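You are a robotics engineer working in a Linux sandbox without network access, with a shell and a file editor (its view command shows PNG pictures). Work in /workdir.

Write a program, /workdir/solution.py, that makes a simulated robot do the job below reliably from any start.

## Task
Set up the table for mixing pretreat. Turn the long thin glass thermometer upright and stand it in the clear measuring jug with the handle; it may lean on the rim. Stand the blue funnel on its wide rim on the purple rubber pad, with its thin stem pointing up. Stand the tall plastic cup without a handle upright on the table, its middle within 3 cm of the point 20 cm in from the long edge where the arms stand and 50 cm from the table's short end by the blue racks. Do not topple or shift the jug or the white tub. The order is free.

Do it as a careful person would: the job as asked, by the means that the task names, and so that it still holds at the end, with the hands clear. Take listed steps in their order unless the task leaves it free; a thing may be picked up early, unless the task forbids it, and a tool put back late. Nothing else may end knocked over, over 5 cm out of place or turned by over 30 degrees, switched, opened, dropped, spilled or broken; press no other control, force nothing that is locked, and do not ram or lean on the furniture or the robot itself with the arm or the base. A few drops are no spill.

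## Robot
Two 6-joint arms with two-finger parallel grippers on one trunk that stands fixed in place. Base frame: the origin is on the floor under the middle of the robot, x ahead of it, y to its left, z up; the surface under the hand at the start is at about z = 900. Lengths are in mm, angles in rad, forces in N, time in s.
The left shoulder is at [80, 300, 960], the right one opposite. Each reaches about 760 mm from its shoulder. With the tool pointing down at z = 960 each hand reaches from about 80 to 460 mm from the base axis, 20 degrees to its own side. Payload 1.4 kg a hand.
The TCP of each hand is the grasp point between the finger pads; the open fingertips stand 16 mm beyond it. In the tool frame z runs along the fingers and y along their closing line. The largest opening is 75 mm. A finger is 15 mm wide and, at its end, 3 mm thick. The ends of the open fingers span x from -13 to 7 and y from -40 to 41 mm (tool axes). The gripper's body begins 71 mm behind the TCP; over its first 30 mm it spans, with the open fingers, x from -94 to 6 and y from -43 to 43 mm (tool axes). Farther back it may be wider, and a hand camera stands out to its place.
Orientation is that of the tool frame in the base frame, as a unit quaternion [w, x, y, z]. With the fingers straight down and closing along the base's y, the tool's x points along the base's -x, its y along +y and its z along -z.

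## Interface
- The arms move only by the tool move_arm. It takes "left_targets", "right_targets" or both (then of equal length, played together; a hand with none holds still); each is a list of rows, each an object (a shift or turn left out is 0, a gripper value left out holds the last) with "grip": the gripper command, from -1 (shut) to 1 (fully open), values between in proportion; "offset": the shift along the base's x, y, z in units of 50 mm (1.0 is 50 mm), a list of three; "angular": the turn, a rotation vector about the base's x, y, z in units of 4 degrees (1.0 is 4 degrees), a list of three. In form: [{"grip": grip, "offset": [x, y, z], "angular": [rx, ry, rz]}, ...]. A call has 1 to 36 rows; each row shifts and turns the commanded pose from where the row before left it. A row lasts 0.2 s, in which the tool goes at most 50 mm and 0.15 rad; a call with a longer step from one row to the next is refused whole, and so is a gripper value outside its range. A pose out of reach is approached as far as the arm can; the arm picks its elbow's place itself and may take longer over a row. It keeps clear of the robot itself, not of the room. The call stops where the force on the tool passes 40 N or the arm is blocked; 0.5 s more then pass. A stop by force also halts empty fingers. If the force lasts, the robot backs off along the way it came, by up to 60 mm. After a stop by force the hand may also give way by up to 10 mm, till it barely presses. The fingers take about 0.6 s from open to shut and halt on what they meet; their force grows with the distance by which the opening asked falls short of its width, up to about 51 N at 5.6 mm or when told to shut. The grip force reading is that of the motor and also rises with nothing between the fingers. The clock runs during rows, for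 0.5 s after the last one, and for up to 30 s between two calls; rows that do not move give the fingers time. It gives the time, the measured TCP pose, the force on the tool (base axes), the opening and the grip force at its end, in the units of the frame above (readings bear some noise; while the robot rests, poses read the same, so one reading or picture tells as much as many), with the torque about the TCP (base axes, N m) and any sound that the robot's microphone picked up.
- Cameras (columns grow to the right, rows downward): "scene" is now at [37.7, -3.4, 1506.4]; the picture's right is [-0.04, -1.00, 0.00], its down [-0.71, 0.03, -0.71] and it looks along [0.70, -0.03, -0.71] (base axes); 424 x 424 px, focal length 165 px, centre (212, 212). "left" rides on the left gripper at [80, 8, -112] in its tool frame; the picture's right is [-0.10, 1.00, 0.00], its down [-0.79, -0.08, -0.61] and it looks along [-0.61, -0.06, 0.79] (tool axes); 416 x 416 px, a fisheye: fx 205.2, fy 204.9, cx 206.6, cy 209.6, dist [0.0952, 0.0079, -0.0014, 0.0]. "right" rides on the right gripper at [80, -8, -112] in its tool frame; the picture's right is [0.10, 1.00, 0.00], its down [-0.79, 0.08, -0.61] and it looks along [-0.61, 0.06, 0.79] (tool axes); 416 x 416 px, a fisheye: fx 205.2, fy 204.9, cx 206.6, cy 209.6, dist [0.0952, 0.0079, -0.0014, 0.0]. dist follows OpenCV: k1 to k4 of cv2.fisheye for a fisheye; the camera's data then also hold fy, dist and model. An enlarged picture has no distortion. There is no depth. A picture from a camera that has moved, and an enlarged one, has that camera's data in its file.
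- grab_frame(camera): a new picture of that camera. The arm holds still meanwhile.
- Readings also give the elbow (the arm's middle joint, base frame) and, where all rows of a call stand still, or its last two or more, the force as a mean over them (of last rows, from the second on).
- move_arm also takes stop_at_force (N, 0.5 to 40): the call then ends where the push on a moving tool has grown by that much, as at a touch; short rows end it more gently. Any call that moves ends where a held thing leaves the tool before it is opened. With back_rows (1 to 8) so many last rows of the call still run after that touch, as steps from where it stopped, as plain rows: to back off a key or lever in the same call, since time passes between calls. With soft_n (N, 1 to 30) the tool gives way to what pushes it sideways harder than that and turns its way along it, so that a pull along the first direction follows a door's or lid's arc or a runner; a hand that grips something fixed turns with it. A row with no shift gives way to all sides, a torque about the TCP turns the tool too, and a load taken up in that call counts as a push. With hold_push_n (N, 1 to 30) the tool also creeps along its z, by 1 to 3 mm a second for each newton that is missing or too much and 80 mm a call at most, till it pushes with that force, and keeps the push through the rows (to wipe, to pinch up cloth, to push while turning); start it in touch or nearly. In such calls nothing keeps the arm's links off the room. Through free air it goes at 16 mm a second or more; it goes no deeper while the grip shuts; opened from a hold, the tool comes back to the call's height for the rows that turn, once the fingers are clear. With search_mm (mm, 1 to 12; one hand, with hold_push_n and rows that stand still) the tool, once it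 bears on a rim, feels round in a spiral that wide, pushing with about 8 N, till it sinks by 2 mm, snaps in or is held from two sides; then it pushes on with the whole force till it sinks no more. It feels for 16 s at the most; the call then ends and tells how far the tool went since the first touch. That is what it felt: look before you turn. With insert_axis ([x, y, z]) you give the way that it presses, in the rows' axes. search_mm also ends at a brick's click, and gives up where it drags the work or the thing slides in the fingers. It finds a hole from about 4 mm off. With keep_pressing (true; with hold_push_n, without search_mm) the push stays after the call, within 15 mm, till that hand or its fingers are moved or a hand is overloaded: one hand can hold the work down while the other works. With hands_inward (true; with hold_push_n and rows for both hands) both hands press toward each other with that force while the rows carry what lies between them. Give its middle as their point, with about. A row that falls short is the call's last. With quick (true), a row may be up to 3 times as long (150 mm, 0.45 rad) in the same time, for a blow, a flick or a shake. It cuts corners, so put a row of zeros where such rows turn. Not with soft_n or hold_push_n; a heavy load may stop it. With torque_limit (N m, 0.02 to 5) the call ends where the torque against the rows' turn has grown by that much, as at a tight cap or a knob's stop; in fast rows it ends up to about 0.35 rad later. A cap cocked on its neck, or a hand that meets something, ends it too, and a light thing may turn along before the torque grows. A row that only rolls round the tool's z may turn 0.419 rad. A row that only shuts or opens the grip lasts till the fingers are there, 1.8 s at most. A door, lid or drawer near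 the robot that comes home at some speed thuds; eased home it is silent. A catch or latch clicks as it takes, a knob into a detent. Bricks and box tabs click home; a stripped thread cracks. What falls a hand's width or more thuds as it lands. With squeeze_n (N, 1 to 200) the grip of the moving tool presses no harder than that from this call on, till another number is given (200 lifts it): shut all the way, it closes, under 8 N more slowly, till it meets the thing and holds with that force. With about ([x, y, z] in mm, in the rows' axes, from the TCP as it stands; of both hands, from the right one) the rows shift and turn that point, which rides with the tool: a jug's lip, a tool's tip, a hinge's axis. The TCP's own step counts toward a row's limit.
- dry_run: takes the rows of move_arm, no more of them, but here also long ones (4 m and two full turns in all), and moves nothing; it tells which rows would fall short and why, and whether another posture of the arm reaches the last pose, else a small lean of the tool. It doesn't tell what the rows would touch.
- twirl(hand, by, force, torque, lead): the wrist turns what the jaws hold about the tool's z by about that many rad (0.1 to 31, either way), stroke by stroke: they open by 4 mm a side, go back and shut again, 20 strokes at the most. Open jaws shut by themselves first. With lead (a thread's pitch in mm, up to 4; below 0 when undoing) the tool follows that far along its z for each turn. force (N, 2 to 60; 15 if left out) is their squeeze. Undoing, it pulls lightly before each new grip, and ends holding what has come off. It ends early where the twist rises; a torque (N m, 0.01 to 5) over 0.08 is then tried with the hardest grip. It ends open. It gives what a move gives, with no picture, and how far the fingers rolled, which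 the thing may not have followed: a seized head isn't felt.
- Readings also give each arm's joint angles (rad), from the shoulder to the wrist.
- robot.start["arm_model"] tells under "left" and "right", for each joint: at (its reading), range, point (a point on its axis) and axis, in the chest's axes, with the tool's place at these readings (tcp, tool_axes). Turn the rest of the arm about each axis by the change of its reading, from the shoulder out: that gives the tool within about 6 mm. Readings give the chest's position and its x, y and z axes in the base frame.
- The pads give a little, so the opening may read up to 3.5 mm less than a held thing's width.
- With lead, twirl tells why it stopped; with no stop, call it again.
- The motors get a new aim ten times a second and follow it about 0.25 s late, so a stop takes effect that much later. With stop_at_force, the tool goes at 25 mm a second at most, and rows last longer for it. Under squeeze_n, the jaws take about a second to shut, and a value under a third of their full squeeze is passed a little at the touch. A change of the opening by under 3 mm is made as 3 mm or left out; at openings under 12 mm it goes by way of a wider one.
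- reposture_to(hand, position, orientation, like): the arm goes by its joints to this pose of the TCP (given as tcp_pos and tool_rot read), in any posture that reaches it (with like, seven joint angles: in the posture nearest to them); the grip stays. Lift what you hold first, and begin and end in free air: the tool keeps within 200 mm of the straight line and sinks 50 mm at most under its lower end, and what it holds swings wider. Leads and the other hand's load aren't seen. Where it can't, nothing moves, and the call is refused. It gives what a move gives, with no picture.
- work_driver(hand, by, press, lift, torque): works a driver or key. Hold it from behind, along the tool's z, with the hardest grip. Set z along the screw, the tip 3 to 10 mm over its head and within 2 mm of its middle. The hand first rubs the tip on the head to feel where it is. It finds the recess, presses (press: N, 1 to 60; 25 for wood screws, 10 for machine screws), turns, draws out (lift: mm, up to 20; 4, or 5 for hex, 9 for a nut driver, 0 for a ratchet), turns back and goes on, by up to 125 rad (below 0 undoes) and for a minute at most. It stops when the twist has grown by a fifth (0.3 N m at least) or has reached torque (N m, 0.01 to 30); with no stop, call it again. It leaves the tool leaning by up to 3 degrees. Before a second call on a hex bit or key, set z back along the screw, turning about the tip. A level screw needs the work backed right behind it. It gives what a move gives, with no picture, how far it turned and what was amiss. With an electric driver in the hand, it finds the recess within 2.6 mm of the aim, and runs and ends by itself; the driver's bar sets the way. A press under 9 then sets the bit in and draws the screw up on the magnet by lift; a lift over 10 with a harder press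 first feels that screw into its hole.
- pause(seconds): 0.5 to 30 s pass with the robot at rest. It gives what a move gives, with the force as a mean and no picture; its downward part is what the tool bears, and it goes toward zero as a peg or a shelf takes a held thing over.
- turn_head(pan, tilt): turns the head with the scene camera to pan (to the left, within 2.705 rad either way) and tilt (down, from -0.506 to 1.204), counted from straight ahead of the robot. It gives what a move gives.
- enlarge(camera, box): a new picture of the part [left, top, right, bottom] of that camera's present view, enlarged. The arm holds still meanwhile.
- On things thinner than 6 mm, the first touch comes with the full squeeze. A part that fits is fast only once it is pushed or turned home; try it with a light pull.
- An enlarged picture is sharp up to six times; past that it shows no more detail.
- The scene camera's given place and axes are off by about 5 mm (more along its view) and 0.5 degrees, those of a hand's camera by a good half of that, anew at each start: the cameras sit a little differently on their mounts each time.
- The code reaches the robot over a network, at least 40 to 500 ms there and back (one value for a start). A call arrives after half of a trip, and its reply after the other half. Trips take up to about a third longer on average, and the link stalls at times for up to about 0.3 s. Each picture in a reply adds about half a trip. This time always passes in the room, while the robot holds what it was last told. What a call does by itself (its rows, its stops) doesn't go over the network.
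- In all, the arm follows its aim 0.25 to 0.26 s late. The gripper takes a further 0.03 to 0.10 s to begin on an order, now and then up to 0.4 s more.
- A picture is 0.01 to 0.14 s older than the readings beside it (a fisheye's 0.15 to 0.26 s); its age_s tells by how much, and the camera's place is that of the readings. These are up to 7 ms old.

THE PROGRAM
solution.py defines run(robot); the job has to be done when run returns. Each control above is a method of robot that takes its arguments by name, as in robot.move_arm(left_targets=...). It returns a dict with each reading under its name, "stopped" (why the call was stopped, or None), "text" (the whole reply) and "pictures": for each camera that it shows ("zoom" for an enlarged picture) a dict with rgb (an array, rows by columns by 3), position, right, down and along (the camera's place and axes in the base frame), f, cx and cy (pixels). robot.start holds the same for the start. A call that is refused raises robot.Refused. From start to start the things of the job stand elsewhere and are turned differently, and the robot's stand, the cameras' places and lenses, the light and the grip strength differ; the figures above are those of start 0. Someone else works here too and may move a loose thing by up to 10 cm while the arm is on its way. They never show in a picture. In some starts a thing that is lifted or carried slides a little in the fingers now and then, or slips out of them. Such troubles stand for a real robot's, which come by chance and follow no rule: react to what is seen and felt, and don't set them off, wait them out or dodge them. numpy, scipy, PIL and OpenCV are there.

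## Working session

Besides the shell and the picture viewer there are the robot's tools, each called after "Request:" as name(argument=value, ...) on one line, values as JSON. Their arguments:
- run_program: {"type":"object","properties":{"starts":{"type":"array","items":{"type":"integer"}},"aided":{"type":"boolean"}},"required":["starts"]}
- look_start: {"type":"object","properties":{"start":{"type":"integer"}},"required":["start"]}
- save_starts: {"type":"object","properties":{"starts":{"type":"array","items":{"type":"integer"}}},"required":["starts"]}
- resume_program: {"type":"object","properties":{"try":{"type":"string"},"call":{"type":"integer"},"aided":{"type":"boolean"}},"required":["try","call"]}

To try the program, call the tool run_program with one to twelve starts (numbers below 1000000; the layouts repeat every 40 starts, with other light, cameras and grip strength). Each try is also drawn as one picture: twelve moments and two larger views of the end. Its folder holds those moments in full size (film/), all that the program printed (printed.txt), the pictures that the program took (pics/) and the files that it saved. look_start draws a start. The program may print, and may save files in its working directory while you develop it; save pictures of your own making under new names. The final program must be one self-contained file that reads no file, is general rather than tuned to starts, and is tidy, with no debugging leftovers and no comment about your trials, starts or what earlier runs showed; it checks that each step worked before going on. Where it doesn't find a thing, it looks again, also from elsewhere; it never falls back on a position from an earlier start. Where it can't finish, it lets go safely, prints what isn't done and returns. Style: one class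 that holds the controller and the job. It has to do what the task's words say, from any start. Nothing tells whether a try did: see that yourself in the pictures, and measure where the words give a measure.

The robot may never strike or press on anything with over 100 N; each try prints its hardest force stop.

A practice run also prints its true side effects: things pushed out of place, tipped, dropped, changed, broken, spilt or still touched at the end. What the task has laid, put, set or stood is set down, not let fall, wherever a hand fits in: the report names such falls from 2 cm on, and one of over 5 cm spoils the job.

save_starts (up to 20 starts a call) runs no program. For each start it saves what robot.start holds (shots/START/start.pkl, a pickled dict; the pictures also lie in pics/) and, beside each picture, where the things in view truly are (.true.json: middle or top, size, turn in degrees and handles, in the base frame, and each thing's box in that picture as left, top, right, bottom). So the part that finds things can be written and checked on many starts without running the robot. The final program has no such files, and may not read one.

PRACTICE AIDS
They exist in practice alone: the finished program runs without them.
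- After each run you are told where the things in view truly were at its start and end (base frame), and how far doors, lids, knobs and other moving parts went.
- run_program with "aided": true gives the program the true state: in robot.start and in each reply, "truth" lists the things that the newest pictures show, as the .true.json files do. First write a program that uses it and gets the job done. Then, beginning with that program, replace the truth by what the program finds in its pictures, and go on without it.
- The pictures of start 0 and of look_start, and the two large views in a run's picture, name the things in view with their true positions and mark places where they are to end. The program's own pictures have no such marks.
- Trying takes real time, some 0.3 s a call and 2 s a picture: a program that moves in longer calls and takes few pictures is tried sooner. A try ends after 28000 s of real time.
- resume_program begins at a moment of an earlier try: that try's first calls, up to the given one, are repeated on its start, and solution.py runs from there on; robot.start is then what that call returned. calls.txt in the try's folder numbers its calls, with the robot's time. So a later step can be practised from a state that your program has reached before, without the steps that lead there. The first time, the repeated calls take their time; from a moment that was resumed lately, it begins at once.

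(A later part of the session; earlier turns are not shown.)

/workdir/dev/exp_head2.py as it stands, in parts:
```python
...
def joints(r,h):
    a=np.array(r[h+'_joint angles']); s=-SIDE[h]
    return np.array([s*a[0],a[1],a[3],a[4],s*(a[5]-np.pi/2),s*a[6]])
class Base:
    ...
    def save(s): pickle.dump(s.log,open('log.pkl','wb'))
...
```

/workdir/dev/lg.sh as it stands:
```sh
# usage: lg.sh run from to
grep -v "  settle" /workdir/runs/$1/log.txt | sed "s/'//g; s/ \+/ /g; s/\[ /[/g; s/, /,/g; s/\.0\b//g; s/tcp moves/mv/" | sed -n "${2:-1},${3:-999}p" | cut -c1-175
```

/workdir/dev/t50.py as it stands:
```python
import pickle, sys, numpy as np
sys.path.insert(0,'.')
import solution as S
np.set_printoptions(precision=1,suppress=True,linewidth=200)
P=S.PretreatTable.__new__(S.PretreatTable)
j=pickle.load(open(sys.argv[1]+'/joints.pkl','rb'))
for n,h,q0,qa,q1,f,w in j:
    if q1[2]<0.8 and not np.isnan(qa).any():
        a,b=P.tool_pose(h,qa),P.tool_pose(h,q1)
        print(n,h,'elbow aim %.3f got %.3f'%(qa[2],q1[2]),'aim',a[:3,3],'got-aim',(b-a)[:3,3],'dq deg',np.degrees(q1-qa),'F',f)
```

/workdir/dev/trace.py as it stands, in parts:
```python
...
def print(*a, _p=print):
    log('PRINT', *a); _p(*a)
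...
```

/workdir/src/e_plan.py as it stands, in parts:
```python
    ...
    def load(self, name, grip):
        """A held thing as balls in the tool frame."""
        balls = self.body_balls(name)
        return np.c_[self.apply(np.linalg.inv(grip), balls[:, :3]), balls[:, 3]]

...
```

```bash
cd /workdir && sh dev/lg.sh 050_start4017 | grep -v "SWEEP" | sed -n '/MAKE rod/,$p' | cut -c1-220; cat src/g_look.py
```

```text
#108 223s MAKE rod right cost 3.5 tilt 73 [226.6 1.8 12.5] to [701.1 -327.1 900. 0. 0. 1. ]
#111 232s sight [0.3 0.6 -0.5 2.3 1.4 -3.1] [-0.7 0.2] [yellow] [61.] mv [0.8 -0.2 0.6] 
#114 235s sight [0.3 0.9 -0.8 2.6 1.5 -3.2] [1.3 2.9] [yellow] [65.] mv [-0.1 -0.3 -0.7] 
#118 240s touch True [523.4 -133.1 917.5] err [1.5 -0.9 2.9] calls 2
#119 240s sight [0.3 1.3 -1.2 3. 1.4 -3.2] [-0.5 -2.2] [yellow] [57.] mv [0.3 0.4 1.4] 
#120 245s shut w 9.9 29.7
#124 256s jug at [708.5 -330.2] [7.4 -3.1] 
#125 256s rod [0. 0. 0.] [0. 0.] 0 end-jug [-9.2 3.5 186.5] way [-8.8 0.3] mid [686. -326.2 1236. ] 
#128 259s rod [0. 0. 0.] [0. 0.] 0 end-jug [-0.6 -0.8 187.8] way [-9. 0.1] mid [694.4 -330.8 1237.1] 
#130 260s rod [0. 0. 0.] [0. 0.] 0 end-jug [-1. 0.7 188. ] way [-9. 0.2] mid [694. -329.3 1237.4] 
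#132 261s rod [0. 0. 0.] [0. 0.] 0 end-jug [-0.8 -0.3 186.7] way [-8.8 0.1] mid [694.5 -330.5 1236.1] 
#134 262s rod [0. 0. 0.] [0. 0.] 0 end-jug [-1. 0.7 188. ] way [-9. 0.2] mid [694. -329.3 1237.4] 
PRINT Moving the rod: the thermometer does not come over the middle of the jug
#135 263s RECOVER None []
PRINT While backing out: the right arm stopped: stopped in row 28 (right hand): the held thing left the tool; the commanded pose is now the measured one
#144 279s SURVEY {pad: [640,198,912,10,99,0],rod: [564,-376,905,2,100,0],funnel: [706,-91,900],cup: [740,204,900],jug: [709,-331,900],tub: [1031,-99,900]} []
#144 279s MAKE rod right cost 2.8 tilt 75 [227.1 1.7 12.4] to [571.5 -425.5 905. -0.5 0.9 0. ]
#147 292s sight [0.3 -0.4 0.7 0.7 0.6 -1.5] [-2.7 -3.1] [yellow] [26.] mv [3.7 2.2 5.7] 
#150 294s sight [0.3 -0.4 0.8 0.7 0.6 -1.5] [-0.7 -1.8] [yellow] [29.] mv [0.1 0.1 0.1] 
#154 300s touch True [563.5 -154.1 917.4] err [-0.9 0.2 7.1] calls 2
#155 300s sight [0.3 1.2 -1.1 2.3 1. -1.2] [-3.4 0.7] [yellow] [35.] mv [0.8 -0.2 0.6] 
#156 304s shut w 9.9 30.5
#162 315s touch True [457. -230.6 917.4] err [-0.3 0.6 -1.5] calls 3
#170 324s SURVEY {pad: [640,199,912,10,99,0],rod: [578,-419,905,-51,86,0],funnel: [706,-91,900],cup: [740,204,900],jug: [709,-331,900],tub: [1030,-99,900]} []
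#170 324s MAKE rod right cost 0.6 tilt 90 [205. 0. 11.5] to [709.4 -330.7 900. 0. 0. 1. ]
#173 337s sight [0.2 1.2 -1. 2.5 1.4 -3. ] [-2.1 0.3] [yellow] [46.] mv [1.7 0. -1. ] 
#175 339s sight [0.2 1.2 -1.1 2.5 1.4 -3. ] [-0.9 0.7] [yellow] [48.] mv [0.1 0. -0.1] 
#181 347s touch True [470. -241.6 916.5] err [1.7 -0.3 -2.9] calls 3
#182 347s sight [0.3 0.4 -0.3 1.7 1.5 -2.7] [-0.5 -0.3] [] [46.] mv [-0.2 0. -0.3] 
#183 351s shut w 9.9 23.9
#187 366s jug at [708.5 -330.3] [-1. 0.4] 
#188 366s rod [-9.3 10.7 -3.7] [-0.5 0.3] 2 end-jug [7.2 12.6 179.2] way [-10.3 -0.2] mid [700.1 -318.1 1228.4] 
#190 367s rod [-0.1 0.2 -0.1] [-0.2 0.2] 2 end-jug [0.7 0. 188.5] way [-10.1 0.3] mid [693.9 -329.8 1237.8] 
#195 378s touch True [658.9 -341.2 1118.6] err [-0.5 1.4 -6.9] calls 3
#197 379s rod [0.2 -2.6 -1.2] [0.2 -0.4] 2 end-jug [-10.7 -0.8 4.3] way [-10.9 -0.2] mid [681.4 -331.4 1053.4] 
#212 395s SURVEY {pad: [640,199,912,10,99,0],funnel: [706,-91,900],cup: [740,204,900],jug: [709,-331,900],tub: [1030,-99,900],rod: [709,-331,900,-20,3,98]} [rod]
#212 395s MAKE cup left cost 3.4 tilt 22 [0.2 47.3 139.9] to [551.4 -152.2 900. ]
#215 404s sight [-0.3 1.2 -1.7 1.9 -1.6 1.6] [-1.3 -0.7] [76. 99. 50.] mv [-1.6 2.9 0.8] 
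#218 407s sight [-0.3 1.1 -1.7 1.9 -1.6 1.6] [-0.9 0.6] [74. 97. 46.] mv [-0. 0.6 0.5] 
#223 415s shut w 6.1 51.1
#226 418s held [-3 0 4 -4 -1 71] True foot [731.5 204. 935. ] tilt 4 w 5.8 
#228 423s held [5 -3 1 1 1 62] [5 -3 1 1 1 61] True foot [546.4 -150. 936.9] tilt 2 w 5.8 
#231 429s touch True [578.2 -109.5 1034.6] err [1.7 -1. 6.6] calls 2
#241 441s SURVEY {pad: [640,198,912,10,99,0],funnel: [706,-91,900],cup: [563,-154,900],jug: [709,-331,900],tub: [1031,-99,900],rod: [709,-331,900,-20,3,98]} [cup,rod]
#241 441s MAKE funnel left cost 1.7 tilt -0 [-2. 0. 116.] to [639.6 198.4 912. ]
#244 451s sight [-0.3 1.7 -2.2 2. -1.5 2.2] [-4.1 -1.4] [90. 0. 66.] mv [3. 1.5 -1.4] 
#247 454s sight [-0.3 1.5 -2. 1.8 -1.5 2.3] [1.6 -1.9] [85. 0. 47.] mv [-0.2 0.5 0.6] 
#252 464s shut w 14.7 16
#255 467s held [-2 -2 2 0 0 80] True foot [683.3 -82.8 942. ] tilt 1 w 14.7 
#257 471s held [-4 0 -5 -2 0 77] True foot [616.9 199.7 947.1] tilt 1 w 13.8 
#262 479s touch True [644.8 199.6 1032.1] err [0.7 -2.7 -1.4] calls 3
#271 490s SURVEY {pad: [637,200,912,3,100,0],funnel: [637,197,912],cup: [563,-154,900],jug: [710,-331,900],tub: [1030,-99,900],rod: [710,-331,900,-20,3,98]} [cup,funnel,rod]
PRINT The table is set.
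    # ------------------------------------------------------------------ looking

    def enlarged(self, middle, size):
        """A square of the scene camera's picture, enlarged."""
        width = self.lens['hidden'].shape[0]
        size = int(np.clip(size, 72, width))
        left, top = (int(np.clip(m - size / 2, 0, width - size)) for m in middle)
        reply = self.robot.enlarge(camera='scene', box=[left, top, left + size, top + size])
        return self.as_view(reply['pictures']['zoom'])

    def close_up(self, points):
        """The scene camera's view of these points."""
        pixels = self.project(self.displaced(self.lens, self.head_error), points)
        view = self.enlarged((pixels.min(0) + pixels.max(0)) / 2, np.ptp(pixels, axis=0).max() + 16)
        return self.displaced(view, self.head_error)

    def view_round(self, foot, radius, height):
        """The scene camera's view of an upright cylinder."""
        ring = foot + radius * self.heading(np.arange(8) * np.pi / 4)
        return self.close_up(np.vstack([ring, ring + height * UP]))

    def overview(self, rows):
        """The scene camera's view of the whole work area, put together from that many rows of enlargements."""
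        focal, centre = self.lens['focal'][0], self.lens['centre']
        size, span = 0.87 * focal / rows ** 0.8, min(2.4 * focal, 2 * centre[0])
        columns = sorted(np.linspace(-1, 1, int(span / size + 1.15)) * (span - size) / 2, key=abs)
        return self.stitch([self.enlarged(centre + [u, v], size)
                            for v in np.linspace(-1, 1, rows) * (0.87 * focal - size) / 2 for u in columns])

    def hand_view(self, hand):
        """The hand camera's view, placed by the readings, with the gripper marked as hidden."""
        view = self.as_view(self.robot.grab_frame(camera=hand)['pictures'][hand])
        half = self.width(hand) / 2
        tip = [(7, 0, 16), (-6, 0, 16), (7, 3, 16), (7, 0, -8), (7, 6, -8), (-20, 0, -8), (-20, 6, -8)]
        root = tip[3:] + [(7, 2, -70), (7, 25, -45), (7, 25, -75), (-94, 2, -62), (-94, 25, -62)]
        parts = [(np.array(part) + [0, half, 0]) * [1, side, 1] for part in (tip, root) for side in (1, -1)]
        body = np.array([(x, y, z) for x, z in ((8, -58), (-20, -160), (40, -160)) for y in np.linspace(-62, 62, 5)])
        return self.masked(view, *(self.apply(self.read_pose(hand), part) for part in (*parts, body)))

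    def strayed(self, hand, modes):
        """The play of the joints, changed by so much in each of its modes."""
        return self.play[hand] + modes @ PLAY_MODES

    def as_read(self, hand, modes):
        """What takes true points to where the readings would put them, if the play is changed that way."""
        q = self.read_joints(hand)
        return self.tool_pose(hand, q) @ np.linalg.inv(self.tool_pose(hand, q + self.strayed(hand, modes)))

    def moved(self, pose, points, tangents):
        return self.apply(pose, points), tangents @ np.swapaxes(pose[..., :3, :3], -1, -2)

    def best_fit(self, view, outlines, guesses, model, spread, prior, width=4.0):
        """Fits a model from the few guesses whose outlines the picture supports best, seeking edges that far."""
        def oddness(x):
            return 0.004 * np.sum(((x - prior) / spread) ** 2, -1)

        merits, fits = self.support(view, *outlines, 0.9 + width / 4.5) - oddness(guesses), []
        for _ in range(int(width) - 1):
            start = guesses[merits.argmax()]
            merits[np.abs((guesses - start) / spread).max(1) < 0.6] = -1
            fits.append(self.fit_edges(model, start, spread, [*np.arange(width, 1.5, -1), 1.5, 1.2, 1.2], prior))
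        return max(fits, key=lambda fit: fit[1][0] + 0.1 * sum(fit[1][1:]) - oddness(fit[0]))

    @staticmethod
    def strewn(prior, spread, count):
        """Parameter sets that are strewn round the prior."""
        return prior + spread * np.random.default_rng(0).normal(size=(count, len(prior)))

    def sight_upright(self, hand, name, doubt):
        """From the hand camera's view of the cup or funnel: the play of the joints and its foot, or None."""
        view, foot = self.hand_view(hand), self.scene[name]
        edges = [(points[::2], tangents[::2]) for points, tangents in self.table_edges(self.corner, self.inward)[1:]]

        def outline(x):
            eye = self.apply(np.linalg.inv(self.as_read(hand, x[:6])), view['eye'][None])[0]
            return self.outline(name, foot, eye - np.append(x[6:], 0), 3)

        def parts(x, held):
            back = self.as_read(hand, x[..., :6])
            thing = self.moved(back @ self.shift(x[..., 6:] @ np.eye(2, 3)), *outline(held))
            return [thing] + [self.moved(back, *edge) for edge in edges]

        prior, spread = np.zeros(8), np.append([doubt] * 6, [5 * doubt + 1.5] * 2)
        guesses = self.strewn(prior, spread, int(5000 * doubt))
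        outlines = [np.concatenate(column, 1) for column in zip(*parts(guesses, prior))]
        x, merits = self.best_fit(view, outlines, guesses, lambda x, held: [(view, *part) for part in parts(x, held)],
                                  spread, prior, 3 + 5 * doubt)
        return (self.strayed(hand, x[:6]), foot + np.append(x[6:], 0)) if merits[0] > SIGHT_MERIT[name] else None

    def sight_rod(self, hand, doubt):
        """From the hand camera's view of the thermometer: the play of the joints and its place, or None."""
        view, (end, way) = self.hand_view(hand), self.scene['rod']
        axis, tangents = (np.vstack([part, part]) for part in self.segment(end + 25 * way, end + 270 * way, 5))
        across = np.outer(np.repeat([1, -1], len(axis) // 2), self.unit(np.cross(way, view['eye'] - end)))

        def placed(x):
            return self.as_read(hand, x[..., :6]) @ self.shift(x[..., 6:8] @ np.eye(2, 3))

        def marks(x):
            return self.apply(placed(x), end + np.outer([BULB_AT, COLLAR_AT], way))

        def shaft(u):
            x = by_marks + u @ leeway
            return self.moved(placed(x), axis + (SHAFT_RADIUS + x[..., 8, None, None]) * across, tangents)

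        by_marks, leeway, seen = self.fit_marks(view, marks, np.append([doubt] * 6, [4, 4, 0.7]), 30)
        prior, spread = np.zeros(9), np.ones(9)
        guesses = self.strewn(prior, spread, 4000)
        u, (merit,) = self.best_fit(view, shaft(guesses), guesses, lambda u, _: [(view, *shaft(u))], spread, prior)
        shaft_shows = merit > SIGHT_MERIT['rod']
        x = by_marks + u @ leeway * shaft_shows
        return (self.strayed(hand, x[:6]), (end + np.append(x[6:8], 0), way)) if seen or shaft_shows else None

    def sight_held(self, hand, name, grip):
        """The grip in which the hand camera sees the cup or funnel, or None if it doesn't see it in the hand."""
        view, tool = self.hand_view(hand), self.read_pose(hand)

        def frame(x):
            swing = self.shift(x[..., :3]) @ self.turn(1, x[..., 3]) @ self.turn(0, x[..., 4])
            return tool @ np.linalg.inv(grip) @ self.shift(grip[:3, 3]) @ swing @ self.shift(-grip[:3, 3])

        def outline(x):
            return self.outline(name, np.zeros(3), self.apply(np.linalg.inv(frame(x)), view['eye'][None])[0], 3)

        def model(x, held):
            return [(view, *self.moved(frame(x), *outline(held)))]

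        fits = []
        for swing in (0.03, 0.3):
            guesses = np.array(list(itertools.product((-8, -4, 0, 4, 8), (-3, 0, 3), np.arange(-24, 7, 3),
                                                      swing * np.linspace(-2.5, 2.5, 11), (-0.06, 0, 0.06))), float)
            fits.append(self.best_fit(view, self.moved(frame(guesses), *outline(np.zeros(5))), guesses, model,
                                      np.array([5, 3, 8, swing, 0.05]), np.zeros(5)))
            if fits[0][1][0] > 0.7:
                break
        x, merits = fits[-1] if fits[-1][1][0] > fits[0][1][0] + 0.15 else fits[0]
        seen = np.linalg.inv(frame(x)) @ tool
        tip = self.apply(seen, np.array([[6.5, 0, 16.0]]))[0]
        return seen if merits[0] > SIGHT_MERIT[name] and tip[2] < PROFILE[name][-1][1] + 4 else None

    def without_arm(self, view, hand):
        """The scene camera's view with a hand and its forearm marked as hidden."""
        corners = np.array(list(itertools.product((-0.85, 0.85), repeat=3)))
        elbow, forearm, _, tool = self.links(hand, self.true_joints(hand))
        centres = self.apply(tool, HAND_BALLS[:, :3])
        balls = [centre + radius * corners for centre, radius in zip(centres, HAND_BALLS[:, 3])]
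        return self.masked(view, np.vstack([link[:3, 3] + ARM_RADIUS * corners for link in (elbow, forearm)]), *balls)

    def sight_again(self, name, hand):
        """Makes sure with the scene camera where the jug, the cup or the funnel stands; how far from where it was.

        Where glare swallows the thing, the last survey holds.
        """
        before = self.scene[name]
        view = self.without_arm(self.view_round(before, 150, 145), hand)
        foot, merit = self.fit_upright(view, name, before)
        if name == 'funnel' and merit < 0.5:
            foot = self.find_funnel(view, self.scene.get('pad'))
        elif name != 'funnel' and self.rank_places(view, name, foot[None])[0] < 0.45:
            foot = self.find_vessel(view, name, [], before)
        if foot is not None:
            self.scene[name] = foot
        elif np.median(view['rgb']) < GLARE:
            raise self.Trouble(f'the {name} is not where it was')
        return np.linalg.norm(self.scene[name] - before)

    def sight_held_rod(self, hand, grip, in_jug):
        """The grip in which the scene camera sees the held thermometer, and how many of its two marks show."""
        tool = self.true_pose(hand)

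        def frame(x):
            swing = self.shift(x[:3]) @ self.turn(1, x[3]) @ self.turn(2, x[4])
            return tool @ np.linalg.inv(grip) @ self.shift([grip[0, 3], 0, 0]) @ swing @ self.shift([-grip[0, 3], 0, 0])

        def marks(x):
            return self.apply(frame(x), np.outer([BULB_AT, COLLAR_AT], [1, 0, 0]))

        margins = 45 * np.vstack([np.eye(3), -np.eye(3)])
        view = self.close_up(np.vstack([marks(np.zeros(5)) + margin for margin in margins]))
        if in_jug:
            x, _, seen = self.fit_marks(view, marks, np.array([1.5, 7, 7, 0.02, 0.02]), 22, 'pale red')
        else:
            x, _, seen = self.fit_marks(view, marks, np.array([7, 5, 5, 0.1, 0.1]), 55)
        return np.linalg.inv(frame(x)) @ tool, len(seen)

    def aim_head(self, pan):
        self.reading = self.robot.turn_head(pan=float(pan), tilt=self.head_tilt)
        self.lens = self.as_view(self.robot.grab_frame(camera='scene')['pictures']['scene'])

    def face_table(self):
        """Aims the head at the table and finds its edges."""
        for tilt, rows in ((0.81, 1), (0.81, 2), (0.73, 2), (0.89, 2)):
            self.head_tilt = tilt
            self.aim_head(0)
            if self.find_table(self.overview(rows)):
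                return
        raise self.Trouble('the table does not show')

    def view_from(self, hand, bearing):
        """The hand camera's view from high over the near edge, or None if there is no room for the hand there.

        The table's edges in that view tell the play of the joints.
        """
        lookout = np.array([bearing, *LOOKOUT, 0, 0])
        path = self.empty_path(hand, lookout)
        if path is None or self.clearance(hand, lookout, self.obstacles(self.scene), self.width(hand)) < 15:
            return None
        self.follow(hand, path, 0.9)
        view, edges = self.hand_view(hand), self.table_edges(self.corner, self.inward)

        def parts(x):
            return [self.moved(self.as_read(hand, x), *edge) for edge in edges]

        prior, spread = np.zeros(6), np.ones(6)
        guesses = self.strewn(prior, spread, 6000)
        outlines = [np.concatenate(column, 1) for column in zip(*parts(guesses))]
        x, merits = self.best_fit(view, outlines, guesses, lambda x, _: [(view, *part) for part in parts(x)],
                                  spread, prior, 6)
        if min(merits[0], merits[2]) > 0.4:
            self.play[hand] = self.strayed(hand, x)
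        (eye,), axes = self.moved(np.linalg.inv(self.as_read(hand, prior)), view['eye'][None], view['axes'])
        return dict(view, eye=eye, axes=axes)

    def gauge(self, hand):
        """The play of an arm's joints."""
        self.view_from(hand, -0.15 * SIDE[hand])
        self.go_home(hand)
        return self.play[hand]

    def take_stock(self, view):
        """Adds to the scene what it lacks and the view shows."""
        for name in THINGS:
            feet = {other: foot for other, foot in self.scene.items() if other in PROFILE}
            if name in self.scene:
                continue
            if name == 'pad':
                place = self.find_pad(view)
            elif name == 'rod':
                place = self.find_lying_rod(view)
            elif name == 'funnel':
                place = self.find_funnel(view, self.scene.get('pad'))
            else:
                place = self.find_vessel(self.without(view, feet), name, feet.values())
            if place is not None:
                self.scene[name] = place

    def look_in_jug(self, view=None):
        """Adds the thermometer to a scene that lacks it, if it stands in the jug."""
        if 'jug' in self.scene and 'rod' not in self.scene:
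            view = view or self.view_round(self.scene['jug'], 120, ROD_LENGTH)
            place = self.find_standing_rod(view, self.scene['jug'])
            if place is not None:
                self.scene['rod'] = self.scene['jug'], place[1]

    def look_over(self, rows):
        """Adds to the scene what the scene camera shows; pad, jug and tub may stay hidden once they were seen."""
        if len(self.scene) < len(THINGS):
            self.take_stock(self.displaced(self.overview(rows), self.head_error))
            for name in self.last_seen.keys() - TASKS.keys():
                self.scene.setdefault(name, self.last_seen[name])
            self.look_in_jug()
            if 'jug' in self.scene and 'rod' not in self.scene:
                self.aim_head(0.6 * np.arctan2(self.scene['jug'][1], self.scene['jug'][0]))
                self.look_in_jug()
                self.aim_head(0)

    def survey(self):
        """Looks at the whole table; for what doesn't show, more closely, then with the hands' cameras, then again."""
        self.last_seen.update(self.scene)
        self.scene = {}
        self.look_over(1)
        self.look_over(2)
        for hand in SIDE:
            if len(self.scene) < len(THINGS):
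                for bearing in (0.1, -0.4, -0.9):
                    if view := self.view_from(hand, SIDE[hand] * bearing):
                        self.take_stock(view)
                        self.look_in_jug(view)
                self.go_home(hand)
        self.look_over(2)

    def is_done(self, name):
        place = self.scene.get(name)
        if place is None:
            return False
        if name == 'cup':
            return np.linalg.norm(place - self.on_table(SPOT_IN, SPOT_ALONG)) < 21
        if name == 'funnel':
            return 'pad' in self.scene and self.pad_gap(self.scene['pad'], place) < -24
        return self.stands(name, place)
```

```bash
cd /workdir && sed -n 118,146p runs/050_start4017/calls.txt | tr '\n' ';'; ls runs/050_start4017/pics | grep png | tail -60 | tr '\n' ' '; python3 - <<'E'
import pickle, numpy as np
np.set_printoptions(precision=2,suppress=True,linewidth=200)
j=pickle.load(open('runs/050_start4017/joints.pkl','rb'))
for n,h,q0,qa,q1,f,w in j:
    if 115<=n<=140: print(n,h,'aim',qa,'got',q1,'F',f,w)
from PIL import Image
v=pickle.load(open('runs/050_start4017/views.pkl','rb'))
print([ (x[0],x[1].shape) for x in v if 118<=x[0]<=140])
ims=[x[1] for x in v if x[0] in (119,125,128)]
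Image.fromarray(np.hstack([np.array(Image.fromarray(i).resize((600,600))) for i in ims])).save('dev/v4017.png')
E
```

```text
118 240.5 s move_arm;119 240.6 s grab_frame;120 244.6 s move_arm;121 246.2 s move_arm;122 254.5 s move_arm;123 256.3 s move_arm;124 256.4 s enlarge;125 256.6 s enlarge;126 257.7 s move_arm;127 258.7 s move_arm;128 258.8 s enlarge;129 259.9 s move_arm;130 259.9 s enlarge;131 260.8 s move_arm;132 260.9 s enlarge;133 261.8 s move_arm;134 261.9 s enlarge;135 262.8 s move_arm;136 269.6 s move_arm;137 270.4 s move_arm;138 271.6 s move_arm;139 273.2 s move_arm;140 277.8 s move_arm;141 278.6 s reposture_to;142 278.7 s enlarge;143 278.9 s enlarge;144 279.0 s enlarge;145 283.9 s move_arm;146 291.8 s move_arm;086_left.png 088_left.png 097_zoom.png 098_zoom.png 099_zoom.png 103_left.png 105_left.png 113_zoom.png 114_zoom.png 115_zoom.png 119_left.png 121_left.png 130_zoom.png 131_zoom.png 132_zoom.png 135_right.png 139_right.png 144_right.png 150_zoom.png 151_zoom.png 154_zoom.png 156_zoom.png 158_zoom.png 160_zoom.png 169_zoom.png 170_zoom.png 171_zoom.png 175_right.png 178_right.png 184_right.png 198_zoom.png 199_zoom.png 200_zoom.png 204_right.png 206_right.png 213_right.png 219_zoom.png 220_zoom.png 222_zoom.png 229_zoom.png 242_zoom.png 243_zoom.png 244_zoom.png 245_zoom.png 249_left.png 252_left.png 260_left.png 262_left.png 273_zoom.png 274_zoom.png 275_zoom.png 276_zoom.png 280_left.png 283_left.png 291_left.png 293_left.png 305_zoom.png 306_zoom.png 307_zoom.png 308_zoom.png 115 right aim [ 0.37  0.75  0.98  1.11 -0.17 -0.93] got [ 0.36  0.74  0.99  1.11 -0.17 -0.93] F [-6.7, -3.3, -1.4] 35.8
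116 right aim [ 0.37  0.75  0.97  1.12 -0.17 -0.92] got [ 0.37  0.74  0.98  1.11 -0.17 -0.93] F [-11.9, -3.4, -4.1] 35.8
117 right aim [ 0.37  0.74  1.05  1.05 -0.17 -0.93] got [ 0.37  0.74  1.02  1.07 -0.16 -0.93] F [4.4, 1.3, 3.3] 35.8
118 right aim [ 0.37  0.73  1.07  1.02 -0.17 -0.93] got [ 0.36  0.73  1.05  1.04 -0.17 -0.93] F [5.4, 2.1, 4.8] 35.8
121 right aim [ 0.36  0.66  1.03  1.13 -0.16 -0.93] got [ 0.36  0.68  1.04  1.12 -0.17 -0.92] F [1.3, -0.9, -1.7] 9.9
123 right aim [-0.01  0.4   1.15 -0.38  0.11  0.02] got [-0.01  0.39  1.14 -0.36  0.11  0.02] F [0.5, 0.2, 2.6] 10.2
126 right aim [-0.02  0.43  1.08 -0.35  0.1   0.02] got [-0.01  0.43  1.09 -0.34  0.11  0.02] F [-8.5, 0.5, -5.3] 10.2
127 right aim [-0.02  0.42  1.08 -0.36  0.1   0.03] got [-0.02  0.43  1.08 -0.34  0.1   0.02] F [-3.6, 0.4, -3.0] 10.2
129 right aim [-0.01  0.42  1.09 -0.36  0.1   0.02] got [-0.01  0.43  1.08 -0.34  0.1   0.02] F [4.4, -0.4, 3.8] 10.2
131 right aim [-0.02  0.42  1.09 -0.36  0.1   0.02] got [-0.02  0.43  1.08 -0.34  0.1   0.02] F [2.2, 0.6, 1.4] 10.2
133 right aim [-0.01  0.42  1.09 -0.36  0.1   0.02] got [-0.01  0.43  1.08 -0.34  0.1   0.02] F [5.5, -0.3, 2.6] 10.2
135 right aim [-0.02  0.42  1.09 -0.36  0.1   0.02] got [-0.02  0.43  1.08 -0.34  0.1   0.02] F [0.1, 0.7, 0.4] 10.2
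137 right aim [ 0.18  0.43  1.2   0.86 -0.08 -0.37] got [ 0.18  0.43  1.2   0.86 -0.08 -0.38] F [1.3, -0.3, 0.5] 0.0
139 right aim [ 0.18  0.44  1.02  1.03 -0.08 -0.37] got [ 0.18  0.43  1.03  1.03 -0.08 -0.38] F [-7.7, -0.3, -5.6] 35.8
140 right aim [-1.23 -0.33  1.23  0.94 -0.02  0.06] got [-1.23 -0.33  1.24  0.94 -0.03  0.05] F [1.8, 0.0, 1.8] 35.8
[(119, (416, 416, 3)), (125, (424, 424, 3)), (128, (424, 424, 3)), (130, (424, 424, 3)), (132, (424, 424, 3)), (134, (424, 424, 3))]
```

View /workdir/dev/v4017.png

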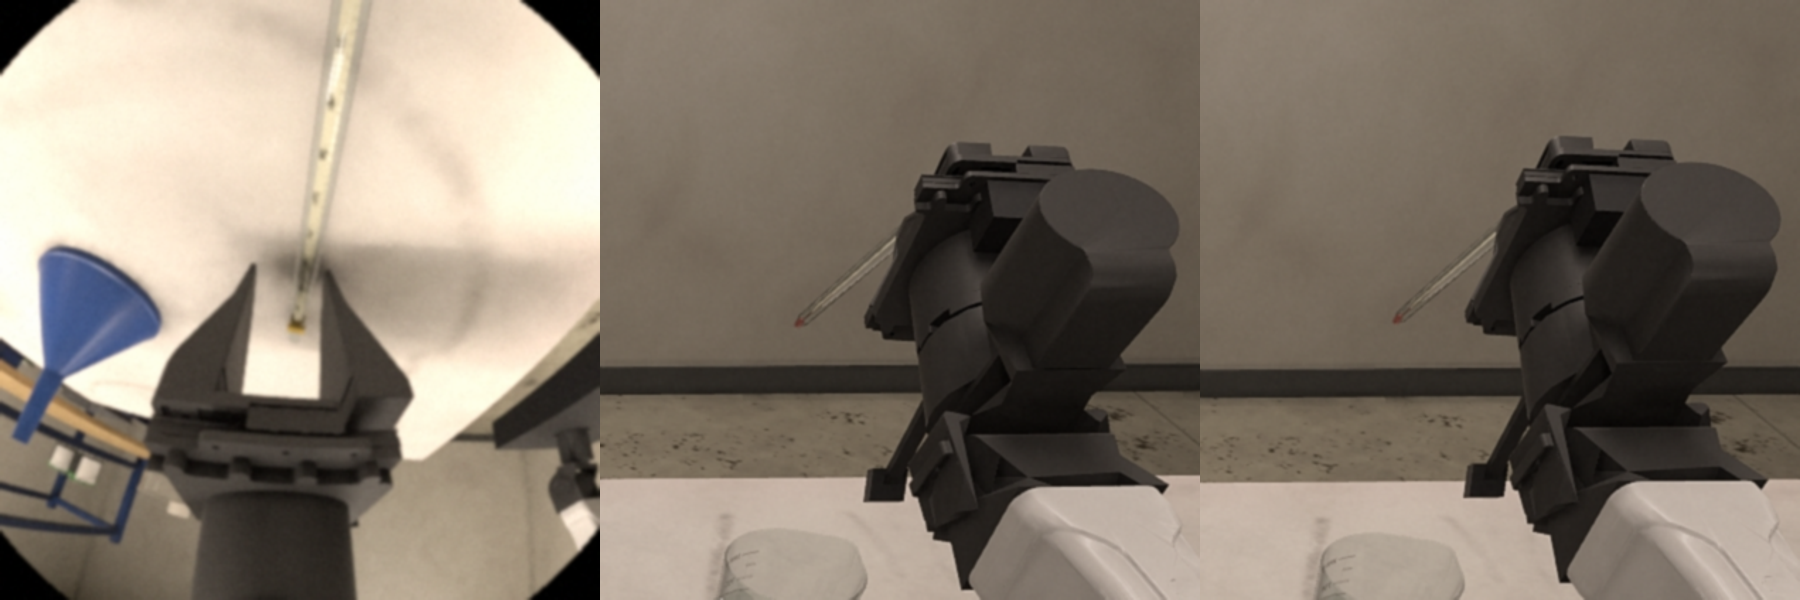

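```bash
cd /workdir && for r in 4026 4024 2042 4037 4023; do echo == $r; sh dev/lg.sh 050_start$r | grep "SWEEP\|MAKE\|RAKE\|PRINT" | cut -c1-110; done; for r in 4026 4024 2042 4037 4023 4017 4015 4016; do python3 dev/t50.py runs/050_start$r | awk '{print}' | python3 -c "
import sys,re
z=[];
for l in sys.stdin:
    m=re.search(r'elbow aim (\S+).*got-aim \[(.*?)\].*F \[(.*)\]',l); e=float(m[1]); d=[float(x) for x in m[2].split()]; f=[float(x) for x in m[3].split(',')]
    z.append((e,d[2],abs(f[0])))
import numpy as np; z=np.array(z); print($r,len(z),'n<0.5:',(z[:,0]<0.5).sum(),'min elbow',z[:,0].min(),'dz',z[:,1].min(),z[:,1].max(),'F',z[:,2].max())"; done
```

```text
== 4026
#24 40s SWEEP cup left -1 worth 4 D 772
#38 67s SWEEP cup left -1 worth 4 D 771
#52 94s SWEEP cup left -1 worth 4 D 770
#66 121s SWEEP cup left 1 worth 5 D 768
#80 150s SWEEP cup left -1 worth 5 D 768
#94 177s SWEEP cup left 1 worth 6 D 765
#108 207s SWEEP cup left -1 worth 7 D 763
#122 234s SWEEP cup left -1 worth 8 D 760
#136 262s SWEEP cup left 1 worth 9 D 756
#150 292s SWEEP cup left -1 worth 10 D 754
#164 320s SWEEP cup left 1 worth 12 D 750
#178 349s SWEEP cup left -1 worth 14 D 744
#192 378s SWEEP cup left 1 worth 18 D 736
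#206 408s SWEEP cup left 1 worth 17 D 725
#221 440s SWEEP cup left -1 worth 20 D 713
#235 469s MAKE funnel left cost 0.9 tilt 14 [-1.9 0. 106.5] to [625.1 181.4 912. ]
#263 518s MAKE rod left cost 1.5 tilt 62 [211.7 -0. 12.7] to [694.8 -119.4 905. -0.9 0.5 0. ]
#288 561s MAKE rod right cost 2.7 tilt 75 [232.9 1.7 12.4] to [502.7 -324.6 900. 0. 0. 1. ]
PRINT Moving the rod: the right hand does not see the rod where it was
#301 588s MAKE rod left cost 2.9 tilt 50 [240. -0. 11.9] to [694.9 -179.4 905. -0.9 0.5 0. ]
#331 638s MAKE rod right cost 2.6 tilt 77 [257.9 0. 12.6] to [502.7 -324.7 900. 0. 0. 1. ]
PRINT Moving the rod: the right arm stopped: stopped in row 9 (right hand): the held thing left the tool; the 
#353 680s MAKE rod right cost 2.6 tilt 75 [207.9 1.7 12.4] to [502.7 -324.6 900. 0. 0. 1. ]
PRINT Moving the rod: the right arm stopped: stopped in row 1 (right hand): the held thing left the tool; the 
#376 720s MAKE rod right cost 2.1 tilt 77 [232.9 0. 12.6] to [502.7 -324.7 900. 0. 0. 1. ]
PRINT Moving the rod: the right arm stopped: stopped in row 15 (right hand): the held thing left the tool; the
#399 762s MAKE rod left cost 3.3 tilt 50 [265. -0. 11.9] to [754.9 -179.2 905. -0.9 0.5 0. ]
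#427 809s MAKE rod right cost 6.3 tilt 75 [257.9 1.7 12.4] to [502.7 -324.7 900. 0. 0. 1. ]
#472 877s MAKE cup left cost 3.6 tilt 22 [0.2 47.3 139.9] to [601.8 -99.2 900. ]
PRINT The table is set.
== 4024
#34 47s SWEEP cup left -1 worth 20 D 738
PRINT Drawing the cup nearer: the left hand does not see the cup where it was
#44 76s MAKE funnel left cost 0.5 tilt 22 [-1.9 0. 106.7] to [618.5 322.3 912. ]
#71 134s MAKE cup left cost 4 tilt 22 [0.2 -47.3 139.9] to [601.6 -7.7 900. ]
PRINT Moving the cup: the left arm stopped: stopped in row 10 (left hand): the held thing left the tool; the c
#104 202s MAKE cup left cost 0.5 tilt 32 [-1.8 47. 137. ] to [601.6 -7.7 900. ]
#129 254s MAKE rod right cost 2.3 tilt 73 [146.6 1.8 12.5] to [461.8 -427.8 905. 0. 1. 0. ]
#157 311s MAKE rod right cost 0.6 tilt 90 [205. 0. 11.5] to [655. -335.4 900. 0. 0. 1. ]
PRINT The table is set.
== 2042
#22 39s SWEEP cup left -1 worth 7 D 762
#36 70s SWEEP cup left -1 worth 9 D 757
#50 101s SWEEP cup left 1 worth 11 D 752
#64 134s SWEEP cup left -1 worth 14 D 744
#78 166s SWEEP cup left 1 worth 19 D 734
#92 199s SWEEP cup left -1 worth 26 D 720
#106 232s MAKE rod right cost 1.8 tilt 62 [211.7 -0. 12.7] to [516.2 -350.9 905. -0.5 0.9 0. ]
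#135 297s MAKE cup left cost 5 tilt 22 [0.2 47.3 139.9] to [508.2 -197.7 900. ]
#175 363s MAKE funnel right cost 0.6 tilt 22 [-1.9 0. 106.7] to [535.6 87.3 912. ]
#203 413s MAKE rod right cost 0.5 tilt 90 [230. 0. 11.5] to [439.5 -493.6 900. 0. 0. 1. ]
PRINT Moving the rod: the right arm stopped: stopped in row 6 (right hand): the held thing left the tool; the 
#224 455s MAKE rod right cost 0.6 tilt 77 [207.9 0. 12.6] to [439.5 -493.6 900. 0. 0. 1. ]
PRINT The table is set.
== 4037
#24 40s SWEEP cup left 1 worth 13 D 738
#39 73s SWEEP cup left -1 worth 20 D 728
#53 102s SWEEP cup left 1 worth 15 D 708
#67 133s MAKE funnel right cost 0.8 tilt 14 [-1.9 0. 106.5] to [491.4 201.5 912. ]
#93 190s MAKE cup left cost 4.9 tilt 22 [0.2 -47.3 139.9] to [517. -139.8 900. ]
#118 238s MAKE cup right cost 0.1 tilt 40 [-4.4 47.1 138.3] to [586.9 -194.9 900. ]
#142 277s MAKE rod right cost 0.6 tilt 75 [208.4 -0. 12.6] to [446.9 25.4 905. -0. -1. 0. ]
#169 325s MAKE rod right cost 0.4 tilt 90 [205. 0. 11.5] to [573.6 -392.8 900. 0. 0. 1. ]
PRINT Moving the rod: the right arm stopped: stopped in row 6 (right hand): the held thing left the tool; the 
#188 361s MAKE rod right cost 0.9 tilt 90 [230. 0. 11.5] to [573.6 -392.8 900. 0. 0. 1. ]
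PRINT Moving the rod: the right arm stopped: stopped in row 11 (right hand): the held thing left the tool; the
#208 398s MAKE rod right cost 2.4 tilt 77 [207.9 0. 12.6] to [573.6 -392.8 900. 0. 0. 1. ]
PRINT The table is set.
== 4023
#22 36s SWEEP cup left 1 worth 10 D 758
PRINT Drawing the cup nearer: the left hand does not see the cup where it was
#33 60s SWEEP funnel right -1 worth 7 D 764
#47 91s SWEEP funnel right -1 worth 11 D 755
#62 124s MAKE rod right cost -0.7 tilt 75 [233.4 -0. 12.6] to [535.2 -95.4 905. -0.7 -0.7 0. ]
#74 147s RAKE cup
PRINT Moving the rod: the right arm stopped: stopped in row 6 (right hand): the held thing left the tool; the 
#83 161s MAKE rod right cost -0.2 tilt 75 [258.4 -0. 12.6] to [548.2 -102.5 905. -0.7 -0.7 0. ]
#97 186s RAKE cup
#117 233s MAKE funnel right cost 1.2 tilt 4 [-2. 0. 112.1] to [511.7 127.2 912. ]
PRINT Moving the funnel: the right arm stopped: stopped in row 1 (right hand): the held thing left the tool; t
#140 271s MAKE funnel right cost 1.1 tilt 8 [-2. 0. 108.3] to [511.7 127.2 912. ]
#166 323s MAKE rod right cost 0.2 tilt 90 [205. -0. 11.5] to [418.1 -44.6 905. -0. -1. 0. ]
#191 370s MAKE rod right cost 0.3 tilt 90 [205. 0. 11.5] to [485. -497.3 900. 0. 0. 1. ]
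#235 437s MAKE cup left cost 1.1 tilt 26 [-0.1 -47.1 138.2] to [498.1 -204.5 900. ]
PRINT The table is set.
4026 62 n<0.5: 1 min elbow 0.491 dz -17.5 10.8 F 17.4
4024 12 n<0.5: 1 min elbow 0.431 dz -15.8 7.8 F 14.8
2042 35 n<0.5: 0 min elbow 0.5 dz -14.4 9.5 F 18.5
4037 12 n<0.5: 1 min elbow 0.486 dz -14.5 9.5 F 17.6
4023 5 n<0.5: 0 min elbow 0.528 dz -6.7 15.4 F 19.1
4017 24 n<0.5: 0 min elbow 0.555 dz -18.3 9.5 F 18.4
4015 14 n<0.5: 2 min elbow 0.478 dz -12.6 9.2 F 15.1
4016 10 n<0.5: 0 min elbow 0.56 dz -20.4 9.7 F 16.0
```

```bash
cd /workdir && for d in runs/04[0-8]_* runs/050_*; do n=$(grep -c "left the tool\|is not in the hand" $d/printed.txt); printf "%s:%s " ${d#runs/} $n; done; echo; grep -h "left the tool\|is not in the hand" runs/04[0-8]_*/printed.txt runs/050_*/printed.txt | awk '{print $3}' | sort | uniq -c
```

```text
040_start2000:0 040_start2001:0 040_start2002:0 040_start2003:0 040_start2004:0 040_start2005:0 040_start2006:0 040_start2007:0 040_start2008:0 040_start2009:0 040_start2010:0 040_start2011:0 041_start2002:0 042_start2012:1 042_start2013:1 042_start2014:1 042_start2015:0 042_start2016:0 042_start2017:0 042_start2018:0 042_start2019:0 042_start2020:1 042_start2021:0 042_start2022:0 042_start2023:1 043_start2024:0 043_start2025:0 043_start2026:1 043_start2027:0 043_start2028:1 043_start2029:0 043_start2030:3 043_start2031:0 043_start2032:1 043_start2033:0 043_start2034:0 043_start2035:1 044_start2026:0 045_start2026:1 046_start2030:0 047_start2026:0 047_start2028:0 047_start2030:0 047_start2036:1 047_start2037:0 047_start2038:0 047_start2039:0 047_start2042:0 047_start2044:0 047_start2045:0 047_start2066:2 047_start2069:0 048_start4002:0 048_start4015:0 048_start4016:0 048_start4017:0 048_start4022:0 048_start4023:0 048_start4024:0 048_start4025:0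 048_start4026:0 048_start4028:0 048_start4033:0 048_start4037:0 050_start2042:1 050_start4015:0 050_start4016:0 050_start4017:1 050_start4023:2 050_start4024:1 050_start4026:3 050_start4037:2 
      1 295.4,
      4 cup:
      3 funnel:
      1 out:
     17 rod:
```

```bash
cd /workdir && sh dev/lg.sh 050_start4026 | sed -n '/^#331 /,/^#472 /p' | cut -c1-170; sh dev/lg.sh 050_start4037 | sed -n '/^#169 /,$p' | cut -c1-170
```

```text
#331 638s SURVEY {pad: [626,181,912,-62,79,0],rod: [694,-180,905,-87,49,0],funnel: [621,177,912],cup: [748,227,900],jug: [503,-325,900],tub: [935,-7,900]} [funnel]
#331 638s MAKE rod right cost 2.6 tilt 77 [257.9 0. 12.6] to [502.7 -324.7 900. 0. 0. 1. ]
#335 651s sight [0.4 2.5 -2.4 2.9 3. -3.5] [-2. 0.] [yellow] [66.] mv [1.5 0.3 0.5] 
#337 653s sight [0.4 2.5 -2.5 3. 3. -3.5] [-1.5 2.1] [yellow] [66.] mv [0.1 -0.1 -0.1] 
#340 658s touch True [465.5 -51.9 917.6] err [0.8 1.5 -0.7] calls 2
#341 658s sight [0.4 2.4 -2.4 2.8 3.1 -3.5] [-1.1 0.4] [yellow] [63.] mv [0.1 -0. -0.2] 
#342 661s shut w 9.9 25.8
PRINT Moving the rod: the right arm stopped: stopped in row 9 (right hand): the held thing left the tool; the commanded pose is now the measured one
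#344 667s RECOVER stopped in row 9 (right hand): the held thing left the tool; the commanded pose is now the measured one []
#353 680s SURVEY {pad: [626,181,912,-62,79,0],rod: [691,-214,905,-77,64,0],funnel: [621,177,912],cup: [748,227,900],jug: [503,-325,900],tub: [935,-7,900]} [funnel]
#353 680s MAKE rod right cost 2.6 tilt 75 [207.9 1.7 12.4] to [502.7 -324.6 900. 0. 0. 1. ]
#357 693s sight [0.4 2.7 -2.6 2.7 2.3 -3.8] [-3. -2.] [yellow] [58.] mv [2. 2.3 -0.7] 
#359 695s sight [0.4 2.8 -2.8 2.9 2.3 -3.8] [-0.3 1.9] [yellow] [57.] mv [-0. -0.1 -0.5] 
#363 700s touch True [526.4 -82.9 917.4] err [-0.4 2.2 -0.9] calls 2
#364 700s sight [0.4 2.8 -2.7 2.9 2.2 -4.3] [0.6 0.7] [] [50.] mv [0. 0.3 -0.8] 
#365 704s shut w 9.9 26.9
PRINT Moving the rod: the right arm stopped: stopped in row 1 (right hand): the held thing left the tool; the commanded pose is now the measured one
#367 706s RECOVER stopped in row 1 (right hand): the held thing left the tool; the commanded pose is now the measured one []
#376 720s SURVEY {pad: [626,181,912,-62,79,0],rod: [681,-218,905,-77,64,0],funnel: [621,177,912],cup: [748,227,900],jug: [503,-325,900],tub: [935,-7,900]} [funnel]
#376 720s MAKE rod right cost 2.1 tilt 77 [232.9 0. 12.6] to [502.7 -324.7 900. 0. 0. 1. ]
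#380 733s sight [0.4 2.7 -2.7 2.9 2.4 -3.6] [-2.9 -1.4] [yellow] [56.] mv [1.7 1.7 -1.3] 
#383 735s sight [0.4 2.8 -2.8 3. 2.4 -3.7] [-0.3 0.3] [yellow] [59.] mv [-0. 0. -0.3] 
#387 741s touch True [497.7 -70.6 917.6] err [-0.4 1.2 -4.3] calls 3
#388 741s sight [0.4 1.9 -1.8 2.1 2.6 -3.6] [-0.1 0.7] [yellow] [57.] mv [-0.2 -0.1 -1. ] 
#389 745s shut w 9.9 23
PRINT Moving the rod: the right arm stopped: stopped in row 15 (right hand): the held thing left the tool; the commanded pose is now the measured one
#391 751s RECOVER stopped in row 15 (right hand): the held thing left the tool; the commanded pose is now the measured one []
#399 762s SURVEY {pad: [626,181,912,-62,79,0],rod: [766,-170,905,-75,67,0],funnel: [621,177,912],cup: [748,227,900],jug: [503,-325,900],tub: [935,-7,900]} [funnel]
#399 762s MAKE rod left cost 3.3 tilt 50 [265. -0. 11.9] to [754.9 -179.2 905. -0.9 0.5 0. ]
#402 774s sight [-0. 0.2 -0.5 1.2 -2.3 -2.7] [1.4 1. ] [yellow] [78.] mv [-2.5 -0.9 -9.2] 
#405 776s sight [-0. 0.3 -0.5 1.3 -2.3 -2.8] [-0.4 0.8] [yellow] [80.] mv [-0. -0.1 -0.1] 
#409 784s touch True [569.6 8.1 916.9] err [-0.7 -0.5 -2.2] calls 3
#410 784s sight [-0. -0.1 -0.1 0.8 -2.2 -2.4] [0.1 0.7] [yellow] [76.] mv [0.1 -0. -0.2] 
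#411 788s shut w 9.6 27.3
#418 797s touch True [525.7 -46.9 916.9] err [3. -2.4 0.7] calls 2
#427 809s SURVEY {pad: [626,181,912,-62,79,0],rod: [759,-180,905,-88,48,0],funnel: [621,177,912],cup: [748,227,900],jug: [503,-325,900],tub: [935,-7,900]} [funnel]
#427 809s MAKE rod right cost 6.3 tilt 75 [257.9 1.7 12.4] to [502.7 -324.7 900. 0. 0. 1. ]
#431 822s sight [0.4 2.8 -2.9 3.1 2.2 -3.7] [-2.5 -1.9] [yellow] [58.] mv [1.3 2.1 -1.3] 
#435 826s sight [0.4 3. -3. 3.2 2.2 -3.7] [-0.7 1.1] [yellow] [61.] mv [-0. -0.1 -0.4] 
#439 833s touch True [528.9 -57.9 917.4] err [0.9 1.2 -2.1] calls 3
#440 833s sight [0.4 2.7 -2.7 2.9 2.2 -3.6] [-0.1 -0.4] [yellow] [57.] mv [-0.1 -0. -1. ] 
#441 836s shut w 10.1 25.2
#446 850s jug at [502.4 -324.4] [-0.3 0.3] 
#447 850s rod [-9.3 14.7 -10. ] [-4.4 0.7] 2 end-jug [27.9 12.9 181.3] way [-13.7 -5.3] mid [509.7 -319.5 1229.6] 
#450 853s rod [-0.6 -0.6 0.7] [-0.1 -0.1] 2 end-jug [-2.5 -0.9 188.6] way [-13.7 -4.8] mid [479.4 -332.5 1237. ] 
#452 854s rod [1.2 -0.8 0.4] [-0.1 0.1] 2 end-jug [-0.4 -0. 187.8] way [-13.2 -4.9] mid [482.2 -331.8 1236.3] 
#456 862s touch True [453.8 -364.1 1172.7] err [2.2 -0.2 -1.5] calls 3
#458 864s rod [0.1 2.8 3.2] [1.8 -0.4] 2 end-jug [-8.5 -6.9 3.3] way [-7.5 -6.9] mid [482.7 -341.5 1052.6] 
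#472 877s SURVEY {pad: [626,181,912,-62,79,0],funnel: [621,177,912],cup: [748,227,900],jug: [503,-325,900],tub: [935,-7,900],rod: [503,-325,900,-4,-6,100]} [funnel,rod]
#169 325s SURVEY {pad: [493,203,912,72,69,0],rod: [455,17,905,-2,-100,0],funnel: [494,209,912],cup: [593,-199,900],jug: [574,-393,900],tub: [947,-14,900]} [cup,funnel]
#169 325s MAKE rod right cost 0.4 tilt 90 [205. 0. 11.5] to [573.6 -392.8 900. 0. 0. 1. ]
#172 336s sight [0. -2.3 3.1 0.7 -0.2 7.4] [-1.2 -0.7] [yellow] [51.] mv [1. 0.7 0.2] 
#174 338s sight [0.1 -2.3 3. 0.8 -0.1 7.1] [0.7 -1.3] [yellow] [50.] mv [-0.3 0. -0.2] 
#177 343s touch True [450.4 -190.1 916.5] err [0.1 1.1 1.9] calls 2
#178 343s sight [0.1 -1.7 2.4 1.4 0. 7.9] [-0.1 0. ] [] [62.] mv [0.7 -0.1 0. ] 
#179 347s shut w 9.9 26.6
PRINT Moving the rod: the right arm stopped: stopped in row 6 (right hand): the held thing left the tool; the commanded pose is now the measured one
#180 349s RECOVER stopped in row 6 (right hand): the held thing left the tool; the commanded pose is now the measured one []
#188 361s SURVEY {pad: [493,203,912,72,69,0],rod: [443,14,905,-1,-100,0],funnel: [494,209,912],cup: [593,-199,900],jug: [574,-393,900],tub: [947,-14,900]} [cup,funnel]
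#188 361s MAKE rod right cost 0.9 tilt 90 [230. 0. 11.5] to [573.6 -392.8 900. 0. 0. 1. ]
#191 373s sight [0.1 -2.5 3.2 0.5 0.2 6.9] [-2.1 0.3] [yellow] [58.] mv [1.4 -0.2 0.4] 
#193 374s sight [0.1 -2.5 3.1 0.6 0.2 7. ] [2.3 -0.9] [yellow] [54.] mv [-0.1 -0. -0.1] 
#196 379s touch True [441.6 -216.5 916.5] err [0.3 0.5 1.7] calls 2
#197 379s sight [0.1 -1.9 2.6 1. 0.4 7.3] [-1.9 -0.4] [yellow] [63.] mv [0.5 0.1 -0. ] 
#198 384s shut w 9.9 27.2
PRINT Moving the rod: the right arm stopped: stopped in row 11 (right hand): the held thing left the tool; the commanded pose is now the measured one
#200 390s RECOVER stopped in row 11 (right hand): the held thing left the tool; the commanded pose is now the measured one []
#208 398s SURVEY {pad: [493,203,912,72,69,0],rod: [497,30,905,-16,-99,0],funnel: [494,209,912],cup: [593,-199,900],jug: [574,-393,900],tub: [947,-14,900]} [cup,funnel]
#208 398s MAKE rod right cost 2.4 tilt 77 [207.9 0. 12.6] to [573.6 -392.8 900. 0. 0. 1. ]
#211 410s sight [0.1 -2.3 3. 1. 0.1 7.1] [-0.6 -0. ] [yellow] [60.] mv [0.3 -0. 0. ] 
#213 411s sight [0.1 -2.3 3. 1. 0.1 6.9] [-0.1 -0.7] [yellow] [56.] mv [-0.2 0.1 -0. ] 
#216 416s touch True [463. -176.2 917.6] err [-0.1 -1.5 1.6] calls 2
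#217 416s sight [0.1 -1.8 2.5 1.4 0.3 6.7] [-1.1 0.2] [] [65.] mv [-0. 0. -0.] 
#218 420s shut w 9.9 31
#222 432s jug at [574.7 -392.2] [1.1 0.6] 
#223 432s rod [1.1 -0.1 -0.3] [-1.5 0.7] 1 end-jug [2.4 -1.2 182.5] way [-7.6 -6.1] mid [565.8 -402.5 1231.8] 
#228 442s touch True [538.3 -412.8 1115.3] err [1.1 -0.2 -4.1] calls 3
#230 443s rod [0.1 -2. -1.4] [-0.1 0.2] 1 end-jug [-2.7 -13.9 4. ] way [-9.4 -6. ] mid [558. -415.1 1053.1] 
#246 459s SURVEY {pad: [493,203,912,72,69,0],funnel: [494,209,912],cup: [593,-199,900],jug: [573,-393,900],tub: [948,-14,900],rod: [573,-393,900,-51,-21,83]} [cup,funnel,
PRINT The table is set.
```

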